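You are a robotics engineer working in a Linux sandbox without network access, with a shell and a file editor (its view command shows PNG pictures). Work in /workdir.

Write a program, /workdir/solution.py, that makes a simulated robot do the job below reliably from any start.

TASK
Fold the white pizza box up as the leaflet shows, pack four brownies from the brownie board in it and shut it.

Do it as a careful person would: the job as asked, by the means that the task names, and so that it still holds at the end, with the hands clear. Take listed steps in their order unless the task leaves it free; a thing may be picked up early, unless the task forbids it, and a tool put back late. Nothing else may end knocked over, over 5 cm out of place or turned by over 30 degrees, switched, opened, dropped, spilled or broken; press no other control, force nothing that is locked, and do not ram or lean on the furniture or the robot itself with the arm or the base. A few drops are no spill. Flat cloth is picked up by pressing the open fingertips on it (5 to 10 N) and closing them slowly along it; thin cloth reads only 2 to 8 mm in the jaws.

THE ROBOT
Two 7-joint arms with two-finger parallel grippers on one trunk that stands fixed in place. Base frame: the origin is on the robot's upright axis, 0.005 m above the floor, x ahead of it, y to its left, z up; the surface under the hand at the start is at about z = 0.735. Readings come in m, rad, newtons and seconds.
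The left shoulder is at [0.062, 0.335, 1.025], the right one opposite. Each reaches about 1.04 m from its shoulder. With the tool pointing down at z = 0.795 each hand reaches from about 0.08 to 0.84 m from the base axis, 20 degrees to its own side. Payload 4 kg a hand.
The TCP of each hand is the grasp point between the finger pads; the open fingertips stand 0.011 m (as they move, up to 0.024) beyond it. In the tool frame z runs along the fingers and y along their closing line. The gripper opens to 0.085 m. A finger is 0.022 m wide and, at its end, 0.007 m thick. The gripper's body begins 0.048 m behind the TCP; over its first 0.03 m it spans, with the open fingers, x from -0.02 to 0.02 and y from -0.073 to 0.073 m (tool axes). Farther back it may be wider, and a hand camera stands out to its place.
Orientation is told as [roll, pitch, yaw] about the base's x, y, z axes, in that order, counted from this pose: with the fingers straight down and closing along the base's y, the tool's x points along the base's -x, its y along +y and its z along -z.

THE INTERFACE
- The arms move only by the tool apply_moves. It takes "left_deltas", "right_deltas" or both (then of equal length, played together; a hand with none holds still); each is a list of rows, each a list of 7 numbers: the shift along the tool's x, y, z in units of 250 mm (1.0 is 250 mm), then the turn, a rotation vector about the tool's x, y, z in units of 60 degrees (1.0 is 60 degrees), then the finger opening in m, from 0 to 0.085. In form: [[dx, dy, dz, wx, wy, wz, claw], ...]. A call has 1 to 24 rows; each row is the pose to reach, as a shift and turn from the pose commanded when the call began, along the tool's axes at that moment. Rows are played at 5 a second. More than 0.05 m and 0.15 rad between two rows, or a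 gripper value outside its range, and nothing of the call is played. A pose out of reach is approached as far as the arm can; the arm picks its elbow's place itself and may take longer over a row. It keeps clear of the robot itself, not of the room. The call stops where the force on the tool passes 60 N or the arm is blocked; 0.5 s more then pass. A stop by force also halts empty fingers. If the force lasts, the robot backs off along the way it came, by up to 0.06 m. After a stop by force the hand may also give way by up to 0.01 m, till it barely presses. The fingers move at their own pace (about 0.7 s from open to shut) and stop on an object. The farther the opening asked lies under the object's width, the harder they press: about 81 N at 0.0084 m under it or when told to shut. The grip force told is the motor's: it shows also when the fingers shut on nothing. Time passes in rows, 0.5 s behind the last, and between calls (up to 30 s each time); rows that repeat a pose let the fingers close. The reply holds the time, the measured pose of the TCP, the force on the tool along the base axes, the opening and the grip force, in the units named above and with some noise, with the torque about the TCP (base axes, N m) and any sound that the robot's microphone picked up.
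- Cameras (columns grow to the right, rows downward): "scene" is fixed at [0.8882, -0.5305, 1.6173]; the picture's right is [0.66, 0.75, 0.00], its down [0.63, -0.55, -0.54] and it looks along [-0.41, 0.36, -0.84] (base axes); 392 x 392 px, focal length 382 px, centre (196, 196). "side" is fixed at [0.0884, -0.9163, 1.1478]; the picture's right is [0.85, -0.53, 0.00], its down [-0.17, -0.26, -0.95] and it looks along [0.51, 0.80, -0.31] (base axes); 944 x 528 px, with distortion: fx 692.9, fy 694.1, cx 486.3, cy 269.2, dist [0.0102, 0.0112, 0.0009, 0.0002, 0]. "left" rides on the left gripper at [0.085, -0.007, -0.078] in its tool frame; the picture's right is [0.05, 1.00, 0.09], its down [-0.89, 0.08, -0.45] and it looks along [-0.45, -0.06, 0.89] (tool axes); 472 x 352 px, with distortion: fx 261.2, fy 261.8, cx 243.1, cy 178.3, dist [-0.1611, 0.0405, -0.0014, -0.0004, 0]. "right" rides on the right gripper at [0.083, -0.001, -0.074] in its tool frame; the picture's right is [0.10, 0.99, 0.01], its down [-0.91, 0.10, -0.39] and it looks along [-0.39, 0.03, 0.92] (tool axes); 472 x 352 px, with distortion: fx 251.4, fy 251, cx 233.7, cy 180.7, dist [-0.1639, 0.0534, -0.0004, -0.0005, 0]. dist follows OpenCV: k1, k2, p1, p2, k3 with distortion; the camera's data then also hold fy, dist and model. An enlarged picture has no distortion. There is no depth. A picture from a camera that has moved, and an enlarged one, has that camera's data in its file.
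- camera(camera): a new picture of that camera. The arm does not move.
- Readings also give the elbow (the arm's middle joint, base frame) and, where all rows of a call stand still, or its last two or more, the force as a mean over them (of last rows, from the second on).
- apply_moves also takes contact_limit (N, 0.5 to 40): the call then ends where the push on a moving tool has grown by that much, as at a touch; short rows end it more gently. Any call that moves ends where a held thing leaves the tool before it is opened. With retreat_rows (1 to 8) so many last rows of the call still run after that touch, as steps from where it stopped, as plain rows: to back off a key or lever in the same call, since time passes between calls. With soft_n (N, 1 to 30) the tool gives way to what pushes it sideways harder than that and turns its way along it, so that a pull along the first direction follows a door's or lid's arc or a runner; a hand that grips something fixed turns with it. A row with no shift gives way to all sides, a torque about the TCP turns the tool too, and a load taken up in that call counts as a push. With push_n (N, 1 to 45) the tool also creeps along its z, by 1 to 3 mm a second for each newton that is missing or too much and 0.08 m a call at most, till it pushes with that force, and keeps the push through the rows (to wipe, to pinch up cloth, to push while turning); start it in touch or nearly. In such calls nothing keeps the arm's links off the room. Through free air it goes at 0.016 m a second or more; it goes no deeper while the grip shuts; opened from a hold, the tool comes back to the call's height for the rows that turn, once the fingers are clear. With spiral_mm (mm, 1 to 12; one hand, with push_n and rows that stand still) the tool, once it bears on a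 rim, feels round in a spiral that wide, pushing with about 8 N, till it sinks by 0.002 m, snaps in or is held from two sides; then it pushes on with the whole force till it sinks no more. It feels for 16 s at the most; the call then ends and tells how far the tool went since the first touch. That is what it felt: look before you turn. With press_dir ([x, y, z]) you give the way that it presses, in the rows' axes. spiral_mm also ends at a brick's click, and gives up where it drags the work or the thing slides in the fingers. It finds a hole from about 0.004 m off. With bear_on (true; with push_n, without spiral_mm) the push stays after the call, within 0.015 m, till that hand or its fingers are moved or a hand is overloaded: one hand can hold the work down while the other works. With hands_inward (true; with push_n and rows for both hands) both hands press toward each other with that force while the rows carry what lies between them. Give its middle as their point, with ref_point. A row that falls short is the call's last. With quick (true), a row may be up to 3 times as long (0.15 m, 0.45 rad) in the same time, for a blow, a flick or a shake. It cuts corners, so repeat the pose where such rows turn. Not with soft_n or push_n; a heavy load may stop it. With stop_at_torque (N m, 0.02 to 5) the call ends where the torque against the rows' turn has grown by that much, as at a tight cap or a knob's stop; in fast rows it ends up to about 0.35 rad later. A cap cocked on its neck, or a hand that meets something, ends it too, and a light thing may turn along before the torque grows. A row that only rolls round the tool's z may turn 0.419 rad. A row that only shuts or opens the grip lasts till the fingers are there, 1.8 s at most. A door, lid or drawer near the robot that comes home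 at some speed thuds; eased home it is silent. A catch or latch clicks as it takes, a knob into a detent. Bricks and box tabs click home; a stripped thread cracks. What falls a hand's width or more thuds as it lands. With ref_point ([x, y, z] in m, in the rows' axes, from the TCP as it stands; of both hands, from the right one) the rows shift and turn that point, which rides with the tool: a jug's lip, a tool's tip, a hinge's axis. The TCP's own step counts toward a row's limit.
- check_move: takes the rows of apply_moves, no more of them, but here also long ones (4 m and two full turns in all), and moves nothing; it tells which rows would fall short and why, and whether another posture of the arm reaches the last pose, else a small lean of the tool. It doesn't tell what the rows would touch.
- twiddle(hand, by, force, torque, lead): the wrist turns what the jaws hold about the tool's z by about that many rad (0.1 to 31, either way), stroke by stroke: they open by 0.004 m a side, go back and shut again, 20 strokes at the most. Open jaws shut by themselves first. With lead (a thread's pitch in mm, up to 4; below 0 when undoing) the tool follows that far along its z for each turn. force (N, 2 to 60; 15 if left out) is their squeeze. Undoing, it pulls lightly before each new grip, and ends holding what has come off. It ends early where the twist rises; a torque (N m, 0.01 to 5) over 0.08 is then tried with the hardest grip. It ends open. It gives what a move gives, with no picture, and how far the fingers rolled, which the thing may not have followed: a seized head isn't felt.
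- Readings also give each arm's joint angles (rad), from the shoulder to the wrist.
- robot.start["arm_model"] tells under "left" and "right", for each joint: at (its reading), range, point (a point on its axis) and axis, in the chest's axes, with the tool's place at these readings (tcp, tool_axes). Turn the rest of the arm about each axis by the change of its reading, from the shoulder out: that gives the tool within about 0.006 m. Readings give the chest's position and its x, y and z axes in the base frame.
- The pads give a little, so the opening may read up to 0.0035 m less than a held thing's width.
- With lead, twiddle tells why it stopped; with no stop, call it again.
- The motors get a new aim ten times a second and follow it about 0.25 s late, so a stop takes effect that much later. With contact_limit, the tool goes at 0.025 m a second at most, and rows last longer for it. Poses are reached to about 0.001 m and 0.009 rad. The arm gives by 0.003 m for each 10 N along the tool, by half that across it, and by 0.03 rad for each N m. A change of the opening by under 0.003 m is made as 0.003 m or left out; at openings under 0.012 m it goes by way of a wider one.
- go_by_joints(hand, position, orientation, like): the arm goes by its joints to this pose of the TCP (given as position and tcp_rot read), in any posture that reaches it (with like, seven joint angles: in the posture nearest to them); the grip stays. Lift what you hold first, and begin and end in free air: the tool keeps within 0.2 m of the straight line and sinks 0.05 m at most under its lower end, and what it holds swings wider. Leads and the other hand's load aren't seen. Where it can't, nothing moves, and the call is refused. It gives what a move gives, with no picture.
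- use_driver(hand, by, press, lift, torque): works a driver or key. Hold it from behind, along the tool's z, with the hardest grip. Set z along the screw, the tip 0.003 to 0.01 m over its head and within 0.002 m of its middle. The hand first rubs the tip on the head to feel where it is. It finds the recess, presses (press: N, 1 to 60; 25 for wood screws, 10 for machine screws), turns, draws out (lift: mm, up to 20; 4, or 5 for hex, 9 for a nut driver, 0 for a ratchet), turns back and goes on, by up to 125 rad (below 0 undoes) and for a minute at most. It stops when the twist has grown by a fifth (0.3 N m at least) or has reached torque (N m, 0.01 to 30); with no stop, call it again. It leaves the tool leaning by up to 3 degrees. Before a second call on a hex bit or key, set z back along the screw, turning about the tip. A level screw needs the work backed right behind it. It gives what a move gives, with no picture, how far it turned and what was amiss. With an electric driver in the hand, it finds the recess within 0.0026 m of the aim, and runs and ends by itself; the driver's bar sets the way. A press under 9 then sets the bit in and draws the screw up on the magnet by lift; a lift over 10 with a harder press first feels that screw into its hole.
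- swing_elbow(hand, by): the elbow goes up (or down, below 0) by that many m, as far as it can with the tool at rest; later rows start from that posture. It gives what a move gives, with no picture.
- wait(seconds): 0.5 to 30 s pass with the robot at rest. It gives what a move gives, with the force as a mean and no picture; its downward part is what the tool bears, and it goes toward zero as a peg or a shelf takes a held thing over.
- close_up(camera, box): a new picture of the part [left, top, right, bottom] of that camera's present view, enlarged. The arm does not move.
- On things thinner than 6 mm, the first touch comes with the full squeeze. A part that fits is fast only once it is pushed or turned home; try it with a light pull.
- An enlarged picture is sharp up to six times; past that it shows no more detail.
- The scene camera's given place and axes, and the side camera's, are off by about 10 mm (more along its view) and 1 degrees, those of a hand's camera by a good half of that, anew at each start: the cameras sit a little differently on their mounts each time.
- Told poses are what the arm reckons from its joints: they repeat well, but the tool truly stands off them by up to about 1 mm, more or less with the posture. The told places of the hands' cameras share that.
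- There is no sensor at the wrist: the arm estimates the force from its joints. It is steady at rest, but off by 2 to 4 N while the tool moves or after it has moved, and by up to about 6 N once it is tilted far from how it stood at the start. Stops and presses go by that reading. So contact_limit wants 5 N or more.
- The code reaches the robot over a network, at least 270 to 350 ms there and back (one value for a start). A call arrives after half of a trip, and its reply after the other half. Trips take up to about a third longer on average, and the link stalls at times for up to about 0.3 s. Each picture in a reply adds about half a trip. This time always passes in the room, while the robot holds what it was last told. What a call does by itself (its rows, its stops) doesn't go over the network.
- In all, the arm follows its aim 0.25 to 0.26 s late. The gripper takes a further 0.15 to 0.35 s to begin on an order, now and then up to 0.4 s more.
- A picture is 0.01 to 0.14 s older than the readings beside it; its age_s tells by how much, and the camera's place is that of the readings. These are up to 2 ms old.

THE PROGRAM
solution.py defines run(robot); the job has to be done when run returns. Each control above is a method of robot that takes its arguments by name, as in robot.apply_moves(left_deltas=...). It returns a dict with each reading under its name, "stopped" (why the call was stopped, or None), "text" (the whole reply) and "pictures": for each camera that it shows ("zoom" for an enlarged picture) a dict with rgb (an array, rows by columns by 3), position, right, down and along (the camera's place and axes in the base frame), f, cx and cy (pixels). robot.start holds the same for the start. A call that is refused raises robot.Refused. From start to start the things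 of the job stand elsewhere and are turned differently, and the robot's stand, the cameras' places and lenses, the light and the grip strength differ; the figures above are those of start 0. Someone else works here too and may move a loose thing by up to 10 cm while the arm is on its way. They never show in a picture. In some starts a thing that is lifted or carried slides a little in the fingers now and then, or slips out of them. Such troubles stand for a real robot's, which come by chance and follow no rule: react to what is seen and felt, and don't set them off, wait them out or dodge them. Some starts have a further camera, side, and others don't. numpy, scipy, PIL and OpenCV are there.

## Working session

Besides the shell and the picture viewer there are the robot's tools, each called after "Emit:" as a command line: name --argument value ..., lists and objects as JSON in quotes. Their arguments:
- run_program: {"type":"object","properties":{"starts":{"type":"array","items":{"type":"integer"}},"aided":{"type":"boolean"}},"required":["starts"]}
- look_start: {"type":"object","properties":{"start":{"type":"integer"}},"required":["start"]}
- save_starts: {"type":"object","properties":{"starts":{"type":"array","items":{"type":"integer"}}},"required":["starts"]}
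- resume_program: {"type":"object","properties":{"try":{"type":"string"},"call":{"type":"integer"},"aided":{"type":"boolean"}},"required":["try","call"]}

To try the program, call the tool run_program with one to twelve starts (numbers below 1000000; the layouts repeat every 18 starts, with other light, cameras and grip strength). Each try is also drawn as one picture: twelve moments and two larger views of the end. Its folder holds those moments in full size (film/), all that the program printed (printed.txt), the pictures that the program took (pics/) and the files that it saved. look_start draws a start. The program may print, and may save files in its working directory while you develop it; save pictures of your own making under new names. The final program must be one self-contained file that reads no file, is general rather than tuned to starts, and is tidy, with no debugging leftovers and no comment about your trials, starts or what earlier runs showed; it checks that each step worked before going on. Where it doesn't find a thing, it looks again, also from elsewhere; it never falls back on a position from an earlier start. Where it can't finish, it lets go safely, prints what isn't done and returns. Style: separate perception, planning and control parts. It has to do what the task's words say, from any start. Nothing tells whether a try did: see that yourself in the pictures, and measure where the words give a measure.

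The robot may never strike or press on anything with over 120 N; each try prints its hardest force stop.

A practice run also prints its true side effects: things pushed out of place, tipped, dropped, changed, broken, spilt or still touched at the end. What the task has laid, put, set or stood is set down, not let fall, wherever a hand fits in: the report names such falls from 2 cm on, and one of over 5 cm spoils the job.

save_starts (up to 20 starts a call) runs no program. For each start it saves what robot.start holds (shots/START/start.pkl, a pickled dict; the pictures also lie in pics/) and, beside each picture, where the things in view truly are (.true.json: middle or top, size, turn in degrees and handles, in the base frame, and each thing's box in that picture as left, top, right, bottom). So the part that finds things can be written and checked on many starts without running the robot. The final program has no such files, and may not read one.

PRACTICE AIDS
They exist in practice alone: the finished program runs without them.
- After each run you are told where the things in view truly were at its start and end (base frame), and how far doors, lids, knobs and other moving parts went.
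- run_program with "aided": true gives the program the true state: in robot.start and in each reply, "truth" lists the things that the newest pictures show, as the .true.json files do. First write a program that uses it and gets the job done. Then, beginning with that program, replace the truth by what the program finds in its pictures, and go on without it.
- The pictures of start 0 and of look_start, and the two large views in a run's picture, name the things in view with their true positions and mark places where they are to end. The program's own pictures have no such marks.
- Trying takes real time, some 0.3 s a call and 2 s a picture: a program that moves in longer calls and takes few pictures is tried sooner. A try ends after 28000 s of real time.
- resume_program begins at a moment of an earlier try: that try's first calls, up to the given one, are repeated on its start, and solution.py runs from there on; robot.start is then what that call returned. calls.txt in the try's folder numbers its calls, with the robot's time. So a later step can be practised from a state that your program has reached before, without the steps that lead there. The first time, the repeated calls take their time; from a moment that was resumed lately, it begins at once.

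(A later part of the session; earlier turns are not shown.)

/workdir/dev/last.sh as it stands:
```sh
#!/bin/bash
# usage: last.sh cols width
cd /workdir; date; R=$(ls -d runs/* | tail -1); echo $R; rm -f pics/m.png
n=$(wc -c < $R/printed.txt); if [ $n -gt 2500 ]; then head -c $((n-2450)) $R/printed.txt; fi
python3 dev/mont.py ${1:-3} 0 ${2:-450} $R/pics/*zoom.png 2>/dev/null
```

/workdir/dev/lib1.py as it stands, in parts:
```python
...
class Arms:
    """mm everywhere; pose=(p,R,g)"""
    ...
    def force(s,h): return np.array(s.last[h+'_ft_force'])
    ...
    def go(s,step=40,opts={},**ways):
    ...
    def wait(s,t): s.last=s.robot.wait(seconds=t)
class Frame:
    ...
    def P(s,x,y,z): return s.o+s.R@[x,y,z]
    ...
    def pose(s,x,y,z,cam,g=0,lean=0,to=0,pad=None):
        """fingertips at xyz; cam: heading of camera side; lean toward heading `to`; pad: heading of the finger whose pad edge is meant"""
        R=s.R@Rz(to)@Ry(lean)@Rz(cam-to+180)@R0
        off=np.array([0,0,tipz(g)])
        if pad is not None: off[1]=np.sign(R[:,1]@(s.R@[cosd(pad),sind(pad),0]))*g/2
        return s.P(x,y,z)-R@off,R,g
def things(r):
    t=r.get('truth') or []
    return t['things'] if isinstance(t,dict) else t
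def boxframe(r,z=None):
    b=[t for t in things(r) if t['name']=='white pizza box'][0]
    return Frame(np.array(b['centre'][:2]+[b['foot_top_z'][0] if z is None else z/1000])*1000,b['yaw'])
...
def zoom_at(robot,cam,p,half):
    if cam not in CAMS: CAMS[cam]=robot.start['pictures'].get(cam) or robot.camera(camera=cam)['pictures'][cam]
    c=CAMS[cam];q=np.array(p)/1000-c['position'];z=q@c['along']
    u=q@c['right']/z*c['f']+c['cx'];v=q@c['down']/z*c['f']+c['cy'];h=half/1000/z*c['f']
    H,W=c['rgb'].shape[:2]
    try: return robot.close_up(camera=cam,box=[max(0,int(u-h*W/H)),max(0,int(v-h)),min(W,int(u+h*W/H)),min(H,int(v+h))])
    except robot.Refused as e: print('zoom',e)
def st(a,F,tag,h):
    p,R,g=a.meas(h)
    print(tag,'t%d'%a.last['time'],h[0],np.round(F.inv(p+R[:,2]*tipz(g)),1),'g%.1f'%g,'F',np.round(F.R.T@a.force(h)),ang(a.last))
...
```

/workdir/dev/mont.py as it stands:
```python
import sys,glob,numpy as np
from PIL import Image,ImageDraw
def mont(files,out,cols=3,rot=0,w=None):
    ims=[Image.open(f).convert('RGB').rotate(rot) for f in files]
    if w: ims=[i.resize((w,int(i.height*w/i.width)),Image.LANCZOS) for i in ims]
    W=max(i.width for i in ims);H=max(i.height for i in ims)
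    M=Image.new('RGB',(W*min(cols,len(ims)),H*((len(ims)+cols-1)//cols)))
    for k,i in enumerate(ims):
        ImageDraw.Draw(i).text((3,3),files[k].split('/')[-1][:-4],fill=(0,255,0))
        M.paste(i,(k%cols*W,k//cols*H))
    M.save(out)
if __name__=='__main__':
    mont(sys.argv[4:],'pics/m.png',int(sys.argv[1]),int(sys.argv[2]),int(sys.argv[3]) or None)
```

View /workdir/start0/pics/000_scene.png

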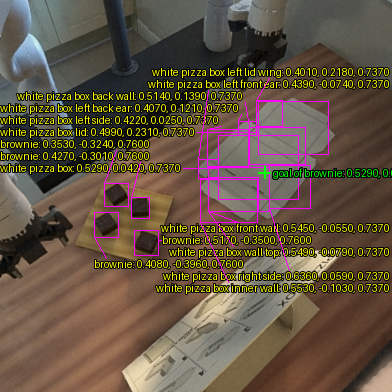

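View /workdir/pics/m.png

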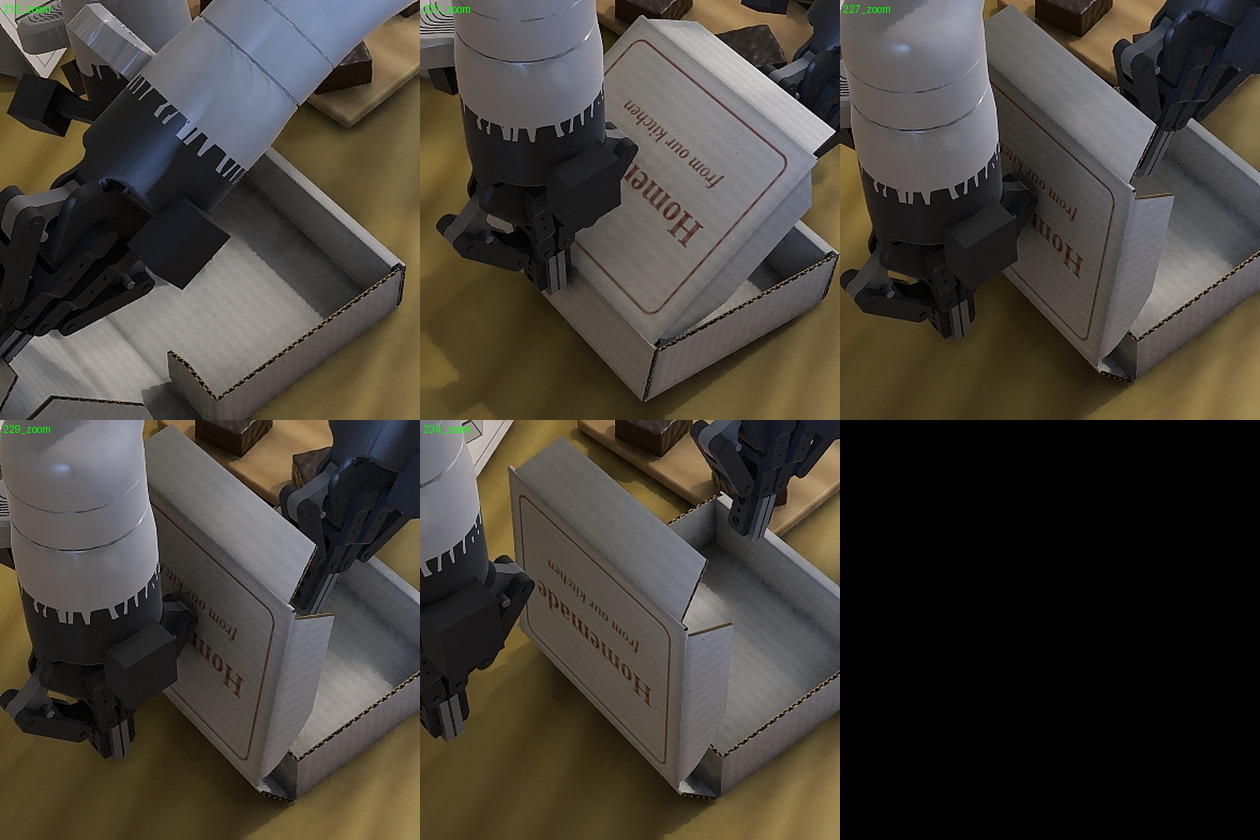

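```bash
cd /workdir; python3 - <<'E'
import json
d=json.load(open('shots/2/pics/000_scene.true.json')) if __import__('os').path.exists('shots/2/pics/000_scene.true.json') else None
import glob; print(glob.glob('shots/2/*')+glob.glob('shots/2/pics/*'))
t=d['things'] if isinstance(d,dict) else d
for x in t:
    if 'brown' in x['name'] or x['name']=='white pizza box' or 'flap' in x['name']: print(x)
E
cat dev/lib1.py > solution.py; cat >> solution.py <<'E'
def run(robot):
    a=Arms(robot); B=boxframe(robot.start)
    a.go(left=[B.pose(-40,150,240,0,30),B.pose(0,250,220,0,0)])
    r=robot.camera(camera='scene')
    br=[t for t in things(r) if t['name']=='brownie']
    print(br)
    h='right'
    for k,(t,(x,y)) in enumerate(zip(br,[(-36,34),(36,34),(-36,-26),(36,-26)])):
        yaw=(t['yaw']-B.yaw+45)%90-45+B.yaw
        n=round((yaw-t['yaw'])/90)%2
        w=t['size'][1-n]*1000
        F=Frame(np.array(t['centre'][:2]+[t['foot_top_z'][0]])*1000,yaw)
        a.go(right=[F.pose(0,0,100,0,70),F.pose(0,0,8,0,70)])
        p,R,_=F.pose(0,0,5,0,w)
        for d in [2,1,0.5,0,-.5,-1,-1.5,-2,-3,-4,-5][:6+[0,2,3,5][k]]:
            a.go(right=[(p,R,w+8)]*2); a.go(right=[(p,R,w+d)]*3)
            print(k,'w%.1f'%w,d,'width %.1f'%(a.last['right_width']*1000),'grip',a.last['right_grip_force'])
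        g=w+d
        a.go(20,right=F.pose(0,0,90,0,g)); st(a,F,'up %.1f'%a.last['right_grip_force'],h)
        a.go(30,right=[B.pose(x,y,100,0,g),B.pose(x,y,20,0,g)]); a.go(5,right=B.pose(x,y,8,0,g)); st(a,B,'down %.1f'%a.last['right_grip_force'],h)
        p,R,_=B.pose(x,y,8,0,g)
        a.go(right=[(p,R,w+8)]*2+[(p+[0,0,100],R,w+8)])
    zoom_at(robot,'scene',B.P(0,0,70),130)
    robot.camera(camera='right')
E
```

```text
['shots/2/start.pkl', 'shots/2/pics', 'shots/2/pics/000_scene.png', 'shots/2/pics/000_left.json', 'shots/2/pics/000_left.png', 'shots/2/pics/000_side.true.json', 'shots/2/pics/000_scene.json', 'shots/2/pics/000_scene.true.json', 'shots/2/pics/000_right.true.json', 'shots/2/pics/000_right.png', 'shots/2/pics/000_left.true.json', 'shots/2/pics/000_side.json', 'shots/2/pics/000_right.json', 'shots/2/pics/000_side.png']
{'name': 'white pizza box', 'centre': [0.477, 0.198, 0.736], 'size': [0.173, 0.153, 0.003], 'yaw': -92.0, 'tilt': 0, 'foot_top_z': [0.734, 0.737], 'box': [110, 228, 208, 312]}
{'name': 'brownie', 'centre': [0.445, -0.04, 0.761], 'size': [0.048, 0.048, 0.026], 'yaw': -142.0, 'tilt': 0, 'foot_top_z': [0.747, 0.774], 'box': [199, 182, 222, 203]}
{'name': 'brownie', 'centre': [0.418, -0.147, 0.761], 'size': [0.048, 0.048, 0.026], 'yaw': 60.0, 'tilt': 0, 'foot_top_z': [0.747, 0.774], 'box': [221, 159, 245, 180]}
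{'name': 'brownie', 'centre': [0.503, -0.207, 0.761], 'size': [0.048, 0.048, 0.026], 'yaw': -26.0, 'tilt': 0, 'foot_top_z': [0.747, 0.774], 'box': [199, 141, 222, 160]}
{'name': 'brownie', 'centre': [0.539, -0.077, 0.761], 'size': [0.048, 0.048, 0.026], 'yaw': -102.0, 'tilt': 0, 'foot_top_z': [0.747, 0.774], 'box': [170, 164, 194, 186]}
{'name': 'brownie board', 'centre': [0.472, -0.126, 0.741], 'size': [0.205, 0.205, 0.013], 'yaw': 67.0, 'tilt': 0, 'foot_top_z': [0.734, 0.747], 'box': [159, 148, 264, 213]}
```

Emit:
resume_program --try "040_start2" --call 166 --aided true

```text
start 2: the program ran to its end; ended at 556 s after 93 calls; force stops 0; side effects: brownie broken; brownie was dropped, not set down; brownie was let fall 4 cm into its place; brownie was let fall 6 cm into its place; picture: runs/041_start2/film.png
truly, at the start (base frame, m): white pizza box middle [0.477, 0.198, 0.736], turned -92.0 degrees; brownie middle [0.445, -0.04, 0.761], turned -142.0 degrees; white pizza box inside top [0.479, 0.198, 0.737], turned -92.0 degrees; brownie middle [0.418, -0.147, 0.761], turned 60.0 degrees; brownie middle [0.503, -0.207, 0.761], turned -26.0 degrees; brownie middle [0.539, -0.077, 0.761], turned -102.0 degrees; brownie board middle [0.472, -0.126, 0.741], turned 67.0 degrees; white pizza box back wall middle [0.575, 0.194, 0.736], turned to -0.0 degrees (shut 90.0, open 0.0); white pizza box right side middle [0.473, 0.09, 0.736], turned to 0.0 degrees (shut 90.0, open 0.0); white pizza box right back ear middle [0.57, 0.086, 0.736], turned to 0.0 degrees (shut 90.0, open 0.0); box leaflet middle [0.759, -0.16, 0.867], turned -87.0 degrees; white pizza box front wall middle [0.379, 0.202, 0.736], turned to -0.0 degrees (shut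 90.0, open 0.0); white pizza box left side middle [0.481, 0.306, 0.736], turned to 0.0 degrees (shut 90.0, open 0.0); white pizza box left back ear middle [0.579, 0.302, 0.736], turned to 0.0 degrees (shut 90.0, open 0.0); white pizza box lid middle [0.668, 0.191, 0.736], turned to 0.0 degrees (shut 90.0, open 0.0); white pizza box right front ear middle [0.372, 0.094, 0.736], turned to -0.0 degrees (shut 90.0, open 0.0)
truly, at the end (base frame, m): white pizza box middle [0.448, 0.169, 0.736], turned -29.0 degrees; brownie middle [0.418, -0.099, 0.771], turned 108.0 degrees; white pizza box inside top [0.449, 0.17, 0.737], turned -29.0 degrees; brownie middle [0.505, -0.206, 0.761], turned -26.0 degrees; brownie middle [0.491, 0.145, 0.746], turned 61.0 degrees; brownie middle [0.443, -0.041, 0.761], turned -142.0 degrees; white pizza box wall top middle [0.412, 0.105, 0.779], turned to 83.9 degrees (shut 90.0, open 0.0); white pizza box right front ear middle [0.464, 0.076, 0.758], turned to 89.5 degrees (shut 90.0, open 0.0); white pizza box inner wall middle [0.414, 0.108, 0.759], turned to 95.1 degrees (shut 90.0, open 0.0); white pizza box right side middle [0.524, 0.127, 0.758], turned to 88.7 degrees (shut 90.0, open 0.0); white pizza box front wall middle [0.41, 0.102, 0.758], turned to 89.3 degrees (shut 90.0, open 0.0); white pizza box lid flap middle [0.52, 0.299, 0.91], turned to 50.7 degrees (shut 90.0, open 0.0); white pizza box right back ear middle [0.539, 0.204, 0.758], turned to 85.3 degrees (shut 90.0, open 0.0); white pizza box right lid wing middle [0.578, 0.235, 0.836], turned to 92.6 degrees (shut 90.0, open 0.0); white pizza box left side middle [0.372, 0.211, 0.758], turned to 88.7 degrees (shut 90.0, open 0.0); white pizza box lid middle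 [0.514, 0.287, 0.828], turned to 37.7 degrees (shut 90.0, open 0.0)
truly, parts that move: white pizza box back wall turns from 90 (shut) to 0 (open) degrees: -0 at the start, -0 to 39.5 on the way, 33.8 at the end; white pizza box right side turns from 90 (shut) to 0 (open) degrees: 0 at the start, 0 to 88.7 on the way, 88.7 at the end; white pizza box right back ear turns from 90 (shut) to 0 (open) degrees: 0 at the start, 0 to 92.4 on the way, 85.3 at the end; white pizza box front wall turns from 90 (shut) to 0 (open) degrees: -0 at the start, -0 to 89.3 on the way, 89.3 at the end; white pizza box left side turns from 90 (shut) to 0 (open) degrees: 0 at the start, 0 to 88.7 on the way, 88.7 at the end; white pizza box left back ear turns from 90 (shut) to 0 (open) degrees: 0 at the start, 0 to 92.4 on the way, 85 at the end; white pizza box lid turns from 90 (shut) to 0 (open) degrees: 0 at the start, 0 to 40.6 on the way, 37.7 at the end; white pizza box right front ear turns from 90 (shut) to 0 (open) degrees: -0 at the start, -0 to 89.5 on the way, 89.5 at the end
, 0.026], 'yaw': -142.0, 'tilt': 0, 'foot_top_z': [0.747, 0.774]}, {'name': 'brownie', 'centre': [0.418, -0.147, 0.761], 'size': [0.048, 0.048, 0.026], 'yaw': 60.0, 'tilt': 0, 'foot_top_z': [0.747, 0.774]}, {'name': 'brownie', 'centre': [0.503, -0.207, 0.761], 'size': [0.048, 0.048, 0.026], 'yaw': -26.0, 'tilt': 0, 'foot_top_z': [0.747, 0.774]}, {'name': 'brownie', 'centre': [0.539, -0.077, 0.761], 'size': [0.048, 0.048, 0.026], 'yaw': -102.0, 'tilt': 0, 'foot_top_z': [0.747, 0.774]}]
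0 w48.0 2 width 50.4 grip 0.1
0 w48.0 1 width 49.6 grip 0.1
0 w48.0 0.5 width 48.4 grip 0.1
0 w48.0 0 width 48.4 grip 0.1
0 w48.0 -0.5 width 47.6 grip 0.1
0 w48.0 -1 width 47.6 grip 0.7
up 0.0 t398 r [-0.3 -0.2 90.7] g47.6 F [-1. -1. -2.]  box 448 170 y-29 t0 FW=89 IW=95 L=37 LF=50 LFE=89 LLW=92 RLW=92 RS=88 WT=83
down 0.0 t403 r [-36.1  33.7   9.1] g47.6 F [-1. -1.  0.]  box 448 170 y-29 t0 BW=33 LBE=90 LS=88 RBE=92
1 w48.0 2 width 50.4 grip 0.1
1 w48.0 1 width 49.6 grip 0.0
1 w48.0 0.5 width 48.8 grip 0.0
1 w48.0 0 width 48.4 grip 0.0
1 w48.0 -0.5 width 48.0 grip 0.9
1 w48.0 -1 width 47.2 grip 1.4
1 w48.0 -1.5 width 47.2 grip 1.0
1 w48.0 -2 width 46.4 grip 0.5
up 0.4 t442 r [ 0.1 -0.4 90.6] g46.0 F [-1. -0. -3.]  box 448 170 y-29 t0 LBE=85
down 0.1 t447 r [35.5 33.4  7.7] g46.0 F [-0. -0.  1.]  box 448 170 y-29 t0 RBE=90
2 w48.0 2 width 50.0 grip 0.0
2 w48.0 1 width 49.2 grip 0.0
2 w48.0 0.5 width 49.2 grip 0.1
2 w48.0 0 width 48.0 grip 0.1
2 w48.0 -0.5 width 48.0 grip 0.2
2 w48.0 -1 width 47.2 grip 1.2
2 w48.0 -1.5 width 46.4 grip 1.2
2 w48.0 -2 width 46.7 grip 0.7
2 w48.0 -3 width 45.6 grip 0.9
up 0.3 t495 r [ 0.4  0.1 90.2] g45.6 F [-2.  1. -3.]  box 448 170 y-29 t0 RBE=85
down 0.0 t500 r [-36.3 -25.8   8.5] g45.2 F [-1. -0. -0.]  box 448 170 y-29 t0
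3 w48.0 2 width 50.4 grip 0.2
3 w48.0 1 width 49.2 grip 0.2
3 w48.0 0.5 width 48.4 grip 0.0
3 w48.0 0 width 48.4 grip 0.1
3 w48.0 -0.5 width 47.6 grip 0.3
3 w48.0 -1 width 47.6 grip 0.5
3 w48.0 -1.5 width 46.7 grip 1.4
3 w48.0 -2 width 46.7 grip 0.8
NOTE 537.3 ['stopped in row 3 (right hand): the held thing left the tool; the commanded pose is now the measured one']
3 w48.0 -3 width 46.0 grip 0.3
3 w48.0 -4 width 44.4 grip 0.3
3 w48.0 -5 width 43.6 grip 1.3
NOTE 546.1 ['stopped in row 5 (right hand): the held thing left the tool; the commanded pose is now the measured one']
up 0.7 t546 r [ 0.3  0.1 89.6] g43.6 F [-1. -1. -3.]  box 448 169 y-29 t0
down 3.2 t550 r [ 35.7 -20.8  16.3] g44.0 F [-0.  2. 11.]  box 448 169 y-29 t0
```

View /workdir/runs/041_start2/film.png

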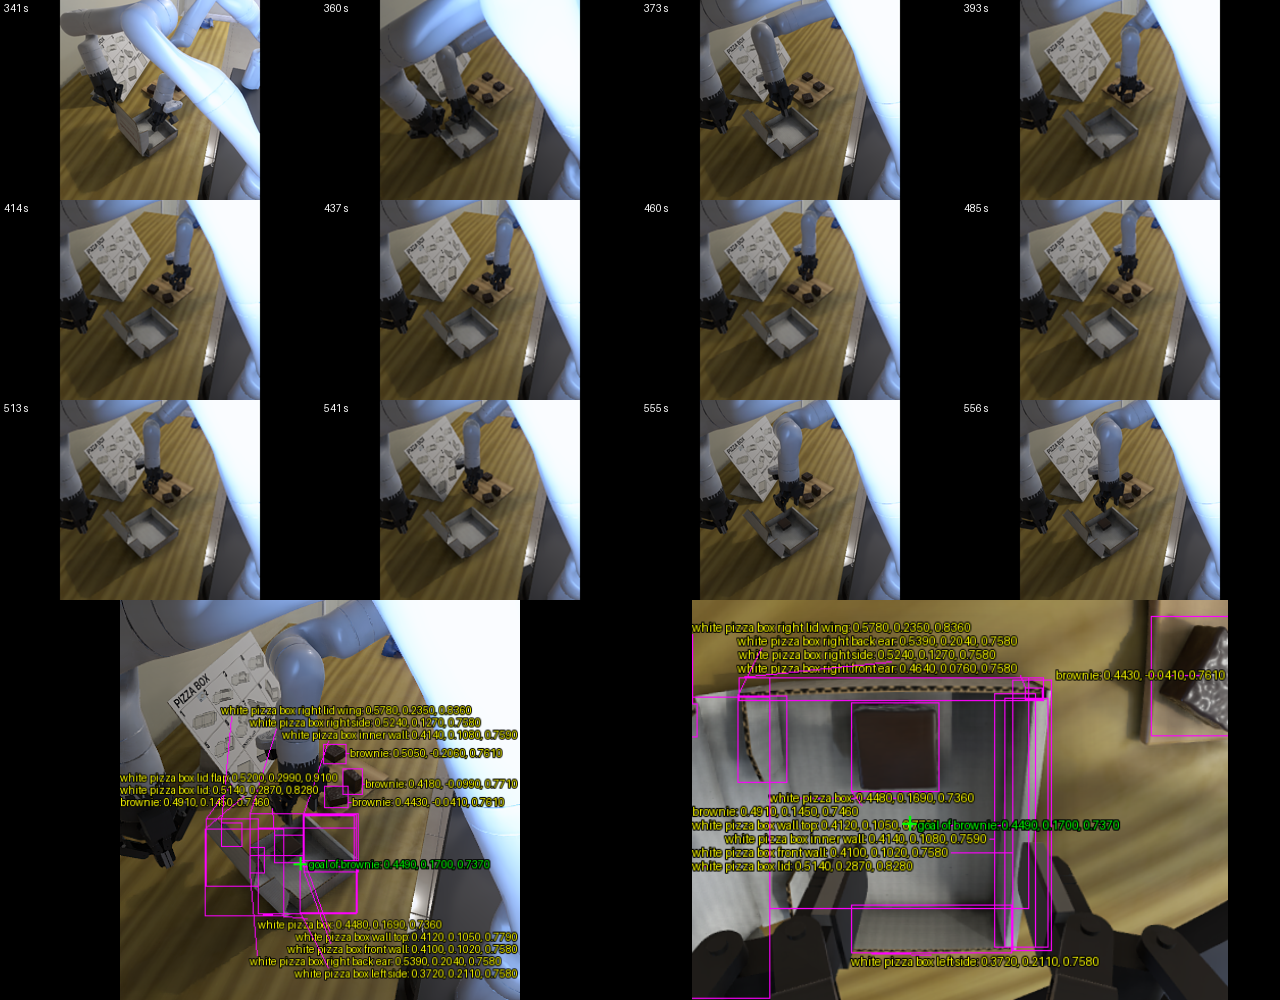

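```bash
cd /workdir; ls runs/041_start2/pics; python3 dev/mont.py 2 0 600 runs/041_start2/pics/*zoom.png runs/041_start2/pics/*right.png; sed -n 166,200p runs/041_start2/calls.txt
```

```text
218_scene.json
218_scene.png
314_scene.json
314_scene.png
315_zoom.json
315_zoom.png
316_right.json
316_right.png
166 370.1 s apply_moves
167 373.2 s apply_moves
168 373.5 s camera
169 376.3 s apply_moves
170 378.0 s apply_moves
171 379.8 s apply_moves
172 381.3 s apply_moves
173 383.1 s apply_moves
174 384.8 s apply_moves
175 386.6 s apply_moves
176 388.2 s apply_moves
177 390.1 s apply_moves
178 391.5 s apply_moves
179 393.4 s apply_moves
180 395.0 s apply_moves
181 396.8 s apply_moves
182 398.7 s apply_moves
183 401.9 s apply_moves
184 403.3 s apply_moves
185 405.6 s apply_moves
186 409.0 s apply_moves
187 410.7 s apply_moves
188 412.6 s apply_moves
189 414.2 s apply_moves
190 416.0 s apply_moves
191 417.5 s apply_moves
192 419.3 s apply_moves
193 420.9 s apply_moves
194 422.9 s apply_moves
195 424.3 s apply_moves
196 426.1 s apply_moves
197 427.7 s apply_moves
198 429.6 s apply_moves
199 431.0 s apply_moves
200 437.3 s apply_moves
```

View /workdir/pics/m.png

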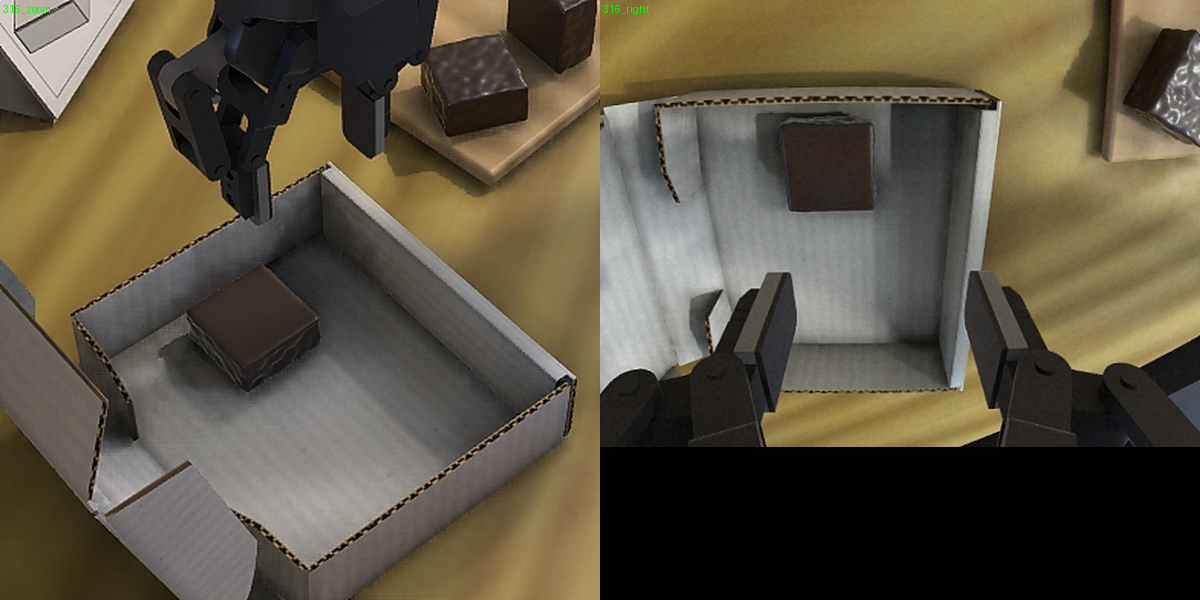

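```bash
cd /workdir; cat dev/lib1.py > solution.py; cat >> solution.py <<'E'
def run(robot):
    a=Arms(robot); B=boxframe(robot.start)
    br=[t for t in things(robot.start) if t['name']=='brownie']
    h='right'
    t=br[3]
    yaw=(t['yaw']-B.yaw+90+45)%90-45+B.yaw-90
    w=48
    F=Frame(np.array(t['centre'][:2]+[t['foot_top_z'][0]])*1000,yaw)
    a.go(right=[F.pose(0,0,100,0,70),F.pose(0,0,8,0,70)])
    p,R,_=F.pose(0,0,4,0,w-5)
    for d in [3,0,-3,-6,-9,-12,-15]:
        a.go(right=[(p,R,w+d)]*3)
        print(d,'width %.1f'%(a.last['right_width']*1000),'grip',a.last['right_grip_force'],a.force(h))
        a.wait(2);print('   width %.1f'%(a.last['right_width']*1000),'grip',a.last['right_grip_force'])
        if d in (0,-6,-9,-15):
            r=robot.close_up(camera='right',box=[110,160,366,352])
            print([t for t in things(r) if t['name']=='brownie' and abs(t['centre'][0]-.539)<.02])
E
```

```text
(no output)
```

Emit:
resume_program --try "041_start2" --call 168 --aided true

```text
start 2: the program ran to its end; ended at 410 s after 19 calls; force stops 0; side effects: brownie broken; brownie is still touched; picture: runs/042_start2/film.png
truly, at the start (base frame, m): white pizza box middle [0.477, 0.198, 0.736], turned -92.0 degrees; brownie middle [0.445, -0.04, 0.761], turned -142.0 degrees; white pizza box inside top [0.479, 0.198, 0.737], turned -92.0 degrees; brownie middle [0.418, -0.147, 0.761], turned 60.0 degrees; brownie middle [0.503, -0.207, 0.761], turned -26.0 degrees; brownie middle [0.539, -0.077, 0.761], turned -102.0 degrees; brownie board middle [0.472, -0.126, 0.741], turned 67.0 degrees; white pizza box back wall middle [0.575, 0.194, 0.736], turned to -0.0 degrees (shut 90.0, open 0.0); white pizza box right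 side middle [0.473, 0.09, 0.736], turned to 0.0 degrees (shut 90.0, open 0.0); white pizza box right back ear middle [0.57, 0.086, 0.736], turned to 0.0 degrees (shut 90.0, open 0.0); box leaflet middle [0.759, -0.16, 0.867], turned -87.0 degrees; white pizza box front wall middle [0.379, 0.202, 0.736], turned to -0.0 degrees (shut 90.0, open 0.0); white pizza box left side middle [0.481, 0.306, 0.736], turned to 0.0 degrees (shut 90.0, open 0.0); white pizza box left back ear middle [0.579, 0.302, 0.736], turned to 0.0 degrees (shut 90.0, open 0.0); white pizza box lid middle [0.668, 0.191, 0.736], turned to 0.0 degrees (shut 90.0, open 0.0); white pizza box right front ear middle [0.372, 0.094, 0.736], turned to -0.0 degrees (shut 90.0, open 0.0)
truly, at the end (base frame, m): white pizza box middle [0.448, 0.17, 0.736], turned -29.0 degrees; brownie middle [0.445, -0.04, 0.761], turned -142.0 degrees; white pizza box inside top [0.449, 0.171, 0.737], turned -29.0 degrees; brownie middle [0.418, -0.147, 0.761], turned 60.0 degrees; brownie middle [0.503, -0.207, 0.761], turned -26.0 degrees; brownie middle [0.538, -0.077, 0.761], turned -102.0 degrees; brownie board middle [0.472, -0.126, 0.741], turned 67.0 degrees; white pizza box lid flap middle [0.521, 0.299, 0.91], turned to 50.7 degrees (shut 90.0, open 0.0); white pizza box lid middle [0.514, 0.288, 0.828], turned to 37.7 degrees (shut 90.0, open 0.0); white pizza box right side middle [0.524, 0.127, 0.758], turned to 88.7 degrees (shut 90.0, open 0.0); white pizza box left lid wing middle [0.436, 0.315, 0.836], turned to 92.1 degrees (shut 90.0, open 0.0); white pizza box right lid wing middle [0.578, 0.235, 0.836], turned to 92.6 degrees (shut 90.0, open 0.0); white pizza box front wall middle [0.411, 0.103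, 0.758], turned to 89.3 degrees (shut 90.0, open 0.0); white pizza box wall top middle [0.413, 0.106, 0.779], turned to 83.8 degrees (shut 90.0, open 0.0); white pizza box inner wall middle [0.414, 0.109, 0.759], turned to 95.2 degrees (shut 90.0, open 0.0); box leaflet middle [0.759, -0.16, 0.867], turned -87.0 degrees
truly, parts that move: white pizza box back wall turns from 90 (shut) to 0 (open) degrees: -0 at the start, -0 to 33.8 on the way, 33.8 at the end; white pizza box right side turns from 90 (shut) to 0 (open) degrees: 0 at the start, 0 to 88.7 on the way, 88.7 at the end; white pizza box right back ear turns from 90 (shut) to 0 (open) degrees: 0 at the start, 0 to 92.4 on the way, 92.4 at the end; white pizza box front wall turns from 90 (shut) to 0 (open) degrees: -0 at the start, -0 to 89.3 on the way, 89.3 at the end; white pizza box left side turns from 90 (shut) to 0 (open) degrees: 0 at the start, 0 to 0 on the way, 0 at the end; white pizza box left back ear turns from 90 (shut) to 0 (open) degrees: 0 at the start, 0 to 92.4 on the way, 92.4 at the end; white pizza box lid turns from 90 (shut) to 0 (open) degrees: 0 at the start, 0 to 37.7 on the way, 37.7 at the end; white pizza box right front ear turns from 90 (shut) to 0 (open) degrees: -0 at the start, -0 to -0 on the way, -0 at the end
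3 width 51.2 grip 0.1 [ 0.4  0.1 -0.7]
   width 51.2 grip 0.0
0 width 48.4 grip 0.2 [ 0.3  0.1 -0.8]
   width 48.4 grip 0.1
[{'name': 'brownie', 'centre': [0.538, -0.077, 0.761], 'size': [0.048, 0.048, 0.026], 'yaw': -102.0, 'tilt': 0, 'foot_top_z': [0.747, 0.774]}]
-3 width 45.6 grip 1.1 [ 0.3  0.3 -0.4]
   width 45.6 grip 0.7
-6 width 42.0 grip 1.1 [ 0.2  0.4 -0.4]
   width 41.6 grip 0.9
[{'name': 'brownie', 'centre': [0.538, -0.077, 0.761], 'size': [0.048, 0.048, 0.026], 'yaw': -102.0, 'tilt': 0, 'foot_top_z': [0.747, 0.774]}]
-9 width 39.2 grip 2.2 [ 0.4  0.4 -0.5]
   width 39.2 grip 2.5
[{'name': 'brownie', 'centre': [0.538, -0.077, 0.761], 'size': [0.048, 0.048, 0.026], 'yaw': -102.0, 'tilt': 0, 'foot_top_z': [0.747, 0.774]}]
-12 width 36.9 grip 4.2 [ 0.3  0.4 -0.5]
   width 36.9 grip 3.9
-15 width 33.5 grip 5.4 [ 0.1  0.2 -0.6]
   width 33.5 grip 5.6
[{'name': 'brownie', 'centre': [0.538, -0.077, 0.761], 'size': [0.048, 0.048, 0.026], 'yaw': -102.0, 'tilt': 0, 'foot_top_z': [0.747, 0.774]}]
```

```bash
cd /workdir; dev/last.sh 2 500
```

```text
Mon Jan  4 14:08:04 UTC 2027
runs/042_start2
```

View /workdir/pics/m.png

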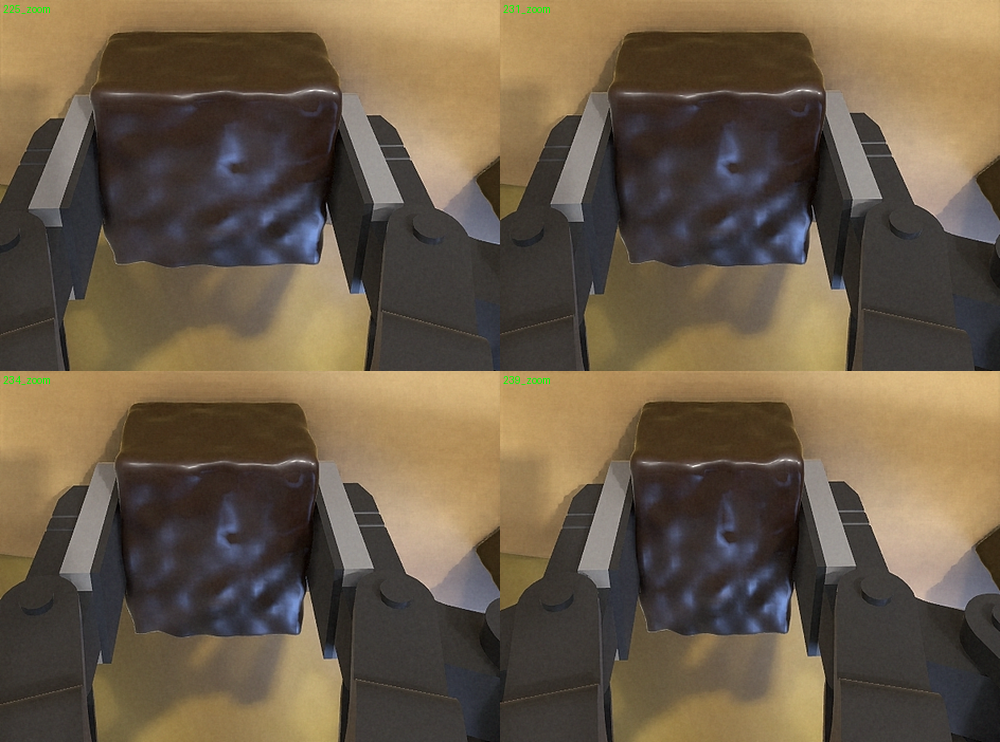

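```bash
cd /workdir; cat dev/lib1.py > solution.py; cat >> solution.py <<'E'
def run(robot):
    a=Arms(robot); B=boxframe(robot.start)
    br=[t for t in things(robot.start) if t['name']=='brownie']
    h='right'
    for t,d in zip(br,[3,4,5,6]):
        yaw=(t['yaw']-B.yaw+90+45)%90-45+B.yaw-90
        w=48;g=w-d
        F=Frame(np.array(t['centre'][:2]+[t['foot_top_z'][0]])*1000,yaw)
        a.go(right=[F.pose(0,0,70,0,64),F.pose(0,0,8,0,64)])
        def rep(tag):
            print(d,tag,'t%d width %.1f'%(a.last['time'],a.last['right_width']*1000),'grip',a.last['right_grip_force'],[(q['centre'],q['tilt'],q['size']) for q in things(a.last) if q['name']=='brownie' and np.hypot(*(np.array(q['centre'])-t['centre'])[:2])<.02])
        a.go(right=[F.pose(0,0,3,0,g)]*3); rep('shut')
        a.go(8,right=F.pose(0,0,18,0,g)); rep('up')
        a.go(30,right=[F.pose(0,0,18,0,g)]*20); rep('held')
        a.go(30,right=[F.pose(0,0,18,0,g)]*20); rep('held')
        a.go(8,right=F.pose(0,0,3.5,0,g)); rep('down')
        p,R,_=F.pose(0,0,3.5,0,g)
        a.go(right=[(p,R,w+8)]*2+[(p+[0,0,70],R,w+8)]); rep('left')
E
```

```text
(no output)
```

Emit:
resume_program --try "041_start2" --call 168 --aided true

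```text
start 2: the program ran to its end; ended at 450 s after 28 calls; force stops 0; side effects: none; picture: runs/043_start2/film.png
truly, at the start (base frame, m): white pizza box middle [0.477, 0.198, 0.736], turned -92.0 degrees; brownie middle [0.445, -0.04, 0.761], turned -142.0 degrees; white pizza box inside top [0.479, 0.198, 0.737], turned -92.0 degrees; brownie middle [0.418, -0.147, 0.761], turned 60.0 degrees; brownie middle [0.503, -0.207, 0.761], turned -26.0 degrees; brownie middle [0.539, -0.077, 0.761], turned -102.0 degrees; brownie board middle [0.472, -0.126, 0.741], turned 67.0 degrees; white pizza box back wall middle [0.575, 0.194, 0.736], turned to -0.0 degrees (shut 90.0, open 0.0); white pizza box right side middle [0.473, 0.09, 0.736], turned to 0.0 degrees (shut 90.0, open 0.0); white pizza box right back ear middle [0.57, 0.086, 0.736], turned to 0.0 degrees (shut 90.0, open 0.0); box leaflet middle [0.759, -0.16, 0.867], turned -87.0 degrees; white pizza box front wall middle [0.379, 0.202, 0.736], turned to -0.0 degrees (shut 90.0, open 0.0); white pizza box left side middle [0.481, 0.306, 0.736], turned to 0.0 degrees (shut 90.0, open 0.0); white pizza box left back ear middle [0.579, 0.302, 0.736], turned to 0.0 degrees (shut 90.0, open 0.0); white pizza box lid middle [0.668, 0.191, 0.736], turned to 0.0 degrees (shut 90.0, open 0.0); white pizza box right front ear middle [0.372, 0.094, 0.736], turned to -0.0 degrees (shut 90.0, open 0.0)
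truly, at the end (base frame, m): white pizza box middle [0.448, 0.17, 0.736], turned -29.0 degrees; brownie middle [0.445, -0.039, 0.761], turned -142.0 degrees; white pizza box inside top [0.449, 0.171, 0.737], turned -29.0 degrees; brownie middle [0.417, -0.146, 0.761], turned 60.0 degrees; brownie middle [0.503, -0.206, 0.761], turned -26.0 degrees; brownie middle [0.539, -0.077, 0.761], turned -102.0 degrees; white pizza box lid flap middle [0.521, 0.299, 0.91], turned to 50.7 degrees (shut 90.0, open 0.0); brownie board middle [0.472, -0.126, 0.741], turned 67.0 degrees; white pizza box lid middle [0.514, 0.288, 0.828], turned to 37.7 degrees (shut 90.0, open 0.0); white pizza box left lid wing middle [0.436, 0.315, 0.836], turned to 92.1 degrees (shut 90.0, open 0.0); white pizza box right lid wing middle [0.578, 0.235, 0.836], turned to 92.6 degrees (shut 90.0, open 0.0); white pizza box right side middle [0.524, 0.127, 0.758], turned to 88.7 degrees (shut 90.0, open 0.0); box leaflet middle [0.759, -0.16, 0.867], turned -87.0 degrees; white pizza box wall top middle [0.413, 0.106, 0.779], turned to 83.8 degrees (shut 90.0, open 0.0); white pizza box front wall middle [0.411, 0.103, 0.758], turned to 89.3 degrees (shut 90.0, open 0.0); white pizza box inner wall middle [0.414, 0.109, 0.759], turned to 95.2 degrees (shut 90.0, open 0.0)
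truly, parts that move: white pizza box back wall turns from 90 (shut) to 0 (open) degrees: -0 at the start, -0 to 33.8 on the way, 33.8 at the end; white pizza box right side turns from 90 (shut) to 0 (open) degrees: 0 at the start, 0 to 88.7 on the way, 88.7 at the end; white pizza box right back ear turns from 90 (shut) to 0 (open) degrees: 0 at the start, 0 to 92.4 on the way, 92.4 at the end; white pizza box front wall turns from 90 (shut) to 0 (open) degrees: -0 at the start, -0 to 89.3 on the way, 89.3 at the end; white pizza box left side turns from 90 (shut) to 0 (open) degrees: 0 at the start, 0 to 0 on the way, 0 at the end; white pizza box left back ear turns from 90 (shut) to 0 (open) degrees: 0 at the start, 0 to 92.4 on the way, 92.4 at the end; white pizza box lid turns from 90 (shut) to 0 (open) degrees: 0 at the start, 0 to 37.7 on the way, 37.7 at the end; white pizza box right front ear turns from 90 (shut) to 0 (open) degrees: -0 at the start, -0 to -0 on the way, -0 at the end
3 shut t380 width 46.0 grip 0.6 [([0.445, -0.039, 0.761], 0, [0.048, 0.048, 0.026])]
3 up t381 width 46.0 grip 0.9 [([0.445, -0.04, 0.764], 1, [0.048, 0.048, 0.026])]
3 held t386 width 46.0 grip 0.3 [([0.445, -0.04, 0.761], 0, [0.048, 0.048, 0.026])]
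3 held t391 width 46.0 grip 1.1 [([0.445, -0.04, 0.761], 0, [0.048, 0.048, 0.026])]
3 down t393 width 45.2 grip 1.3 [([0.445, -0.039, 0.761], 0, [0.048, 0.048, 0.026])]
3 left t395 width 56.0 grip 0.2 [([0.445, -0.039, 0.761], 0, [0.048, 0.048, 0.026])]
4 shut t399 width 44.4 grip 0.7 [([0.418, -0.146, 0.761], 0, [0.048, 0.048, 0.026])]
4 up t400 width 44.4 grip 1.1 [([0.417, -0.146, 0.772], 1, [0.048, 0.048, 0.026])]
4 held t405 width 44.4 grip 1.1 [([0.417, -0.146, 0.761], 0, [0.048, 0.048, 0.026])]
4 held t410 width 44.4 grip 1.5 [([0.417, -0.146, 0.761], 0, [0.048, 0.048, 0.026])]
4 down t411 width 44.8 grip 4.3 [([0.418, -0.146, 0.761], 0, [0.048, 0.048, 0.026])]
4 left t413 width 56.4 grip 0.1 [([0.417, -0.146, 0.761], 0, [0.048, 0.048, 0.026])]
NOTE 417.3 ['stopped in row 3 (right hand): the held thing left the tool; the commanded pose is now the measured one']
5 shut t417 width 43.2 grip 1.6 [([0.502, -0.207, 0.761], 0, [0.048, 0.048, 0.026])]
5 up t418 width 43.2 grip 0.8 [([0.503, -0.206, 0.768], 0, [0.048, 0.048, 0.026])]
5 held t423 width 43.2 grip 0.0 [([0.503, -0.206, 0.761], 0, [0.048, 0.048, 0.026])]
5 held t428 width 43.2 grip 1.4 [([0.503, -0.206, 0.761], 0, [0.048, 0.048, 0.026])]
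5 down t429 width 43.2 grip 2.1 [([0.504, -0.206, 0.761], 0, [0.048, 0.048, 0.026])]
5 left t431 width 56.0 grip 0.1 [([0.503, -0.206, 0.761], 0, [0.048, 0.048, 0.026])]
NOTE 435.1 ['stopped in row 2 (right hand): the held thing left the tool; the commanded pose is now the measured one']
6 shut t435 width 42.3 grip 2.3 [([0.539, -0.077, 0.761], 0, [0.048, 0.048, 0.026])]
6 up t436 width 42.3 grip 1.3 [([0.539, -0.077, 0.773], 0, [0.048, 0.048, 0.026])]
6 held t441 width 42.0 grip 0.5 [([0.538, -0.077, 0.762], 1, [0.048, 0.048, 0.026])]
6 held t446 width 42.0 grip 0.7 [([0.539, -0.077, 0.761], 0, [0.048, 0.048, 0.026])]
6 down t447 width 42.3 grip 4.3 [([0.539, -0.077, 0.761], 0, [0.048, 0.048, 0.026])]
6 left t449 width 56.4 grip 0.1 [([0.539, -0.077, 0.761], 0, [0.048, 0.048, 0.026])]
```

```bash
cd /workdir; dev/last.sh 2 500
```

```text
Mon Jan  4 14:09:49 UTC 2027
runs/043_start2
```

```bash
cd /workdir; sed -i 's/zip(br,\[3,4,5,6\])/zip(br,[8,9,10,11])/' solution.py
```

```text
(no output)
```

Emit:
resume_program --try "041_start2" --call 168 --aided true

```text
start 2: the program ran to its end; ended at 450 s after 28 calls; force stops 0; side effects: none; picture: runs/044_start2/film.png
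truly, at the start (base frame, m): white pizza box middle [0.477, 0.198, 0.736], turned -92.0 degrees; brownie middle [0.445, -0.04, 0.761], turned -142.0 degrees; white pizza box inside top [0.479, 0.198, 0.737], turned -92.0 degrees; brownie middle [0.418, -0.147, 0.761], turned 60.0 degrees; brownie middle [0.503, -0.207, 0.761], turned -26.0 degrees; brownie middle [0.539, -0.077, 0.761], turned -102.0 degrees; brownie board middle [0.472, -0.126, 0.741], turned 67.0 degrees; white pizza box back wall middle [0.575, 0.194, 0.736], turned to -0.0 degrees (shut 90.0, open 0.0); white pizza box right side middle [0.473, 0.09, 0.736], turned to 0.0 degrees (shut 90.0, open 0.0); white pizza box right back ear middle [0.57, 0.086, 0.736], turned to 0.0 degrees (shut 90.0, open 0.0); box leaflet middle [0.759, -0.16, 0.867], turned -87.0 degrees; white pizza box front wall middle [0.379, 0.202, 0.736], turned to -0.0 degrees (shut 90.0, open 0.0); white pizza box left side middle [0.481, 0.306, 0.736], turned to 0.0 degrees (shut 90.0, open 0.0); white pizza box left back ear middle [0.579, 0.302, 0.736], turned to 0.0 degrees (shut 90.0, open 0.0); white pizza box lid middle [0.668, 0.191, 0.736], turned to 0.0 degrees (shut 90.0, open 0.0); white pizza box right front ear middle [0.372, 0.094, 0.736], turned to -0.0 degrees (shut 90.0, open 0.0)
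truly, at the end (base frame, m): white pizza box middle [0.448, 0.17, 0.736], turned -29.0 degrees; brownie middle [0.446, -0.039, 0.761], turned -142.0 degrees; white pizza box inside top [0.449, 0.171, 0.737], turned -29.0 degrees; brownie middle [0.419, -0.147, 0.761], turned 60.0 degrees; brownie middle [0.503, -0.207, 0.761], turned -26.0 degrees; brownie middle [0.539, -0.077, 0.761], turned -102.0 degrees; white pizza box lid flap middle [0.521, 0.299, 0.91], turned to 50.7 degrees (shut 90.0, open 0.0); brownie board middle [0.472, -0.126, 0.741], turned 67.0 degrees; white pizza box lid middle [0.514, 0.288, 0.828], turned to 37.7 degrees (shut 90.0, open 0.0); white pizza box left lid wing middle [0.436, 0.315, 0.836], turned to 92.1 degrees (shut 90.0, open 0.0); white pizza box right lid wing middle [0.578, 0.235, 0.836], turned to 92.6 degrees (shut 90.0, open 0.0); white pizza box right side middle [0.524, 0.127, 0.758], turned to 88.7 degrees (shut 90.0, open 0.0); box leaflet middle [0.759, -0.16, 0.867], turned -87.0 degrees; white pizza box wall top middle [0.413, 0.106, 0.779], turned to 83.8 degrees (shut 90.0, open 0.0); white pizza box front wall middle [0.411, 0.103, 0.758], turned to 89.3 degrees (shut 90.0, open 0.0); white pizza box inner wall middle [0.414, 0.109, 0.759], turned to 95.2 degrees (shut 90.0, open 0.0)
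truly, parts that move: white pizza box back wall turns from 90 (shut) to 0 (open) degrees: -0 at the start, -0 to 33.8 on the way, 33.8 at the end; white pizza box right side turns from 90 (shut) to 0 (open) degrees: 0 at the start, 0 to 88.7 on the way, 88.7 at the end; white pizza box right back ear turns from 90 (shut) to 0 (open) degrees: 0 at the start, 0 to 92.4 on the way, 92.4 at the end; white pizza box front wall turns from 90 (shut) to 0 (open) degrees: -0 at the start, -0 to 89.3 on the way, 89.3 at the end; white pizza box left side turns from 90 (shut) to 0 (open) degrees: 0 at the start, 0 to 0 on the way, 0 at the end; white pizza box left back ear turns from 90 (shut) to 0 (open) degrees: 0 at the start, 0 to 92.4 on the way, 92.4 at the end; white pizza box lid turns from 90 (shut) to 0 (open) degrees: 0 at the start, 0 to 37.7 on the way, 37.7 at the end; white pizza box right front ear turns from 90 (shut) to 0 (open) degrees: -0 at the start, -0 to -0 on the way, -0 at the end
NOTE 379.5 ['stopped in row 1 (right hand): the held thing left the tool; the commanded pose is now the measured one']
8 shut t379 width 38.0 grip 2.8 [([0.445, -0.039, 0.761], 0, [0.048, 0.048, 0.026])]
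8 up t381 width 40.4 grip 1.2 [([0.446, -0.039, 0.761], 0, [0.048, 0.048, 0.026])]
8 held t386 width 40.4 grip 0.9 [([0.446, -0.039, 0.761], 0, [0.048, 0.048, 0.026])]
8 held t391 width 40.4 grip 1.5 [([0.446, -0.039, 0.761], 0, [0.048, 0.048, 0.026])]
8 down t392 width 40.8 grip 5.4 [([0.446, -0.039, 0.761], 0, [0.048, 0.048, 0.026])]
8 left t394 width 56.4 grip 0.1 [([0.446, -0.039, 0.761], 0, [0.048, 0.048, 0.026])]
NOTE 397.6 ['stopped in row 3 (right hand): the held thing left the tool; the commanded pose is now the measured one']
9 shut t397 width 40.0 grip 1.5 [([0.418, -0.147, 0.761], 0, [0.048, 0.048, 0.026])]
9 up t398 width 40.0 grip 1.4 [([0.418, -0.146, 0.775], 0, [0.048, 0.048, 0.026])]
9 held t403 width 40.0 grip 0.9 [([0.418, -0.146, 0.776], 0, [0.048, 0.048, 0.026])]
9 held t408 width 40.0 grip 0.8 [([0.418, -0.146, 0.776], 0, [0.048, 0.048, 0.026])]
9 down t409 width 39.6 grip 1.6 [([0.418, -0.147, 0.761], 0, [0.048, 0.048, 0.026])]
9 left t411 width 55.5 grip 0.0 [([0.419, -0.147, 0.761], 0, [0.048, 0.048, 0.026])]
10 shut t416 width 38.4 grip 2.6 [([0.503, -0.207, 0.761], 0, [0.048, 0.048, 0.026])]
10 up t417 width 38.0 grip 2.3 [([0.504, -0.207, 0.775], 0, [0.048, 0.048, 0.026])]
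10 held t422 width 38.0 grip 2.4 [([0.503, -0.207, 0.775], 0, [0.048, 0.048, 0.026])]
10 held t426 width 38.0 grip 2.8 [([0.503, -0.207, 0.775], 0, [0.048, 0.048, 0.026])]
10 down t428 width 38.0 grip 3.1 [([0.502, -0.207, 0.761], 0, [0.048, 0.048, 0.026])]
10 left t430 width 56.0 grip 0.1 [([0.503, -0.207, 0.761], 0, [0.048, 0.048, 0.026])]
11 shut t434 width 37.6 grip 3.8 [([0.539, -0.077, 0.761], 0, [0.048, 0.048, 0.026])]
11 up t435 width 37.6 grip 3.1 [([0.538, -0.078, 0.775], 0, [0.048, 0.048, 0.026])]
11 held t440 width 37.6 grip 2.6 [([0.539, -0.078, 0.775], 0, [0.048, 0.048, 0.026])]
11 held t445 width 37.6 grip 2.6 [([0.539, -0.078, 0.775], 0, [0.048, 0.048, 0.026])]
11 down t446 width 37.6 grip 3.0 [([0.539, -0.077, 0.761], 0, [0.048, 0.048, 0.026])]
11 left t449 width 56.4 grip 0.0 [([0.539, -0.077, 0.761], 0, [0.048, 0.048, 0.026])]
```

```bash
cd /workdir; dev/last.sh 2 500
```

```text
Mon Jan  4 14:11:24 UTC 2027
runs/044_start2
```

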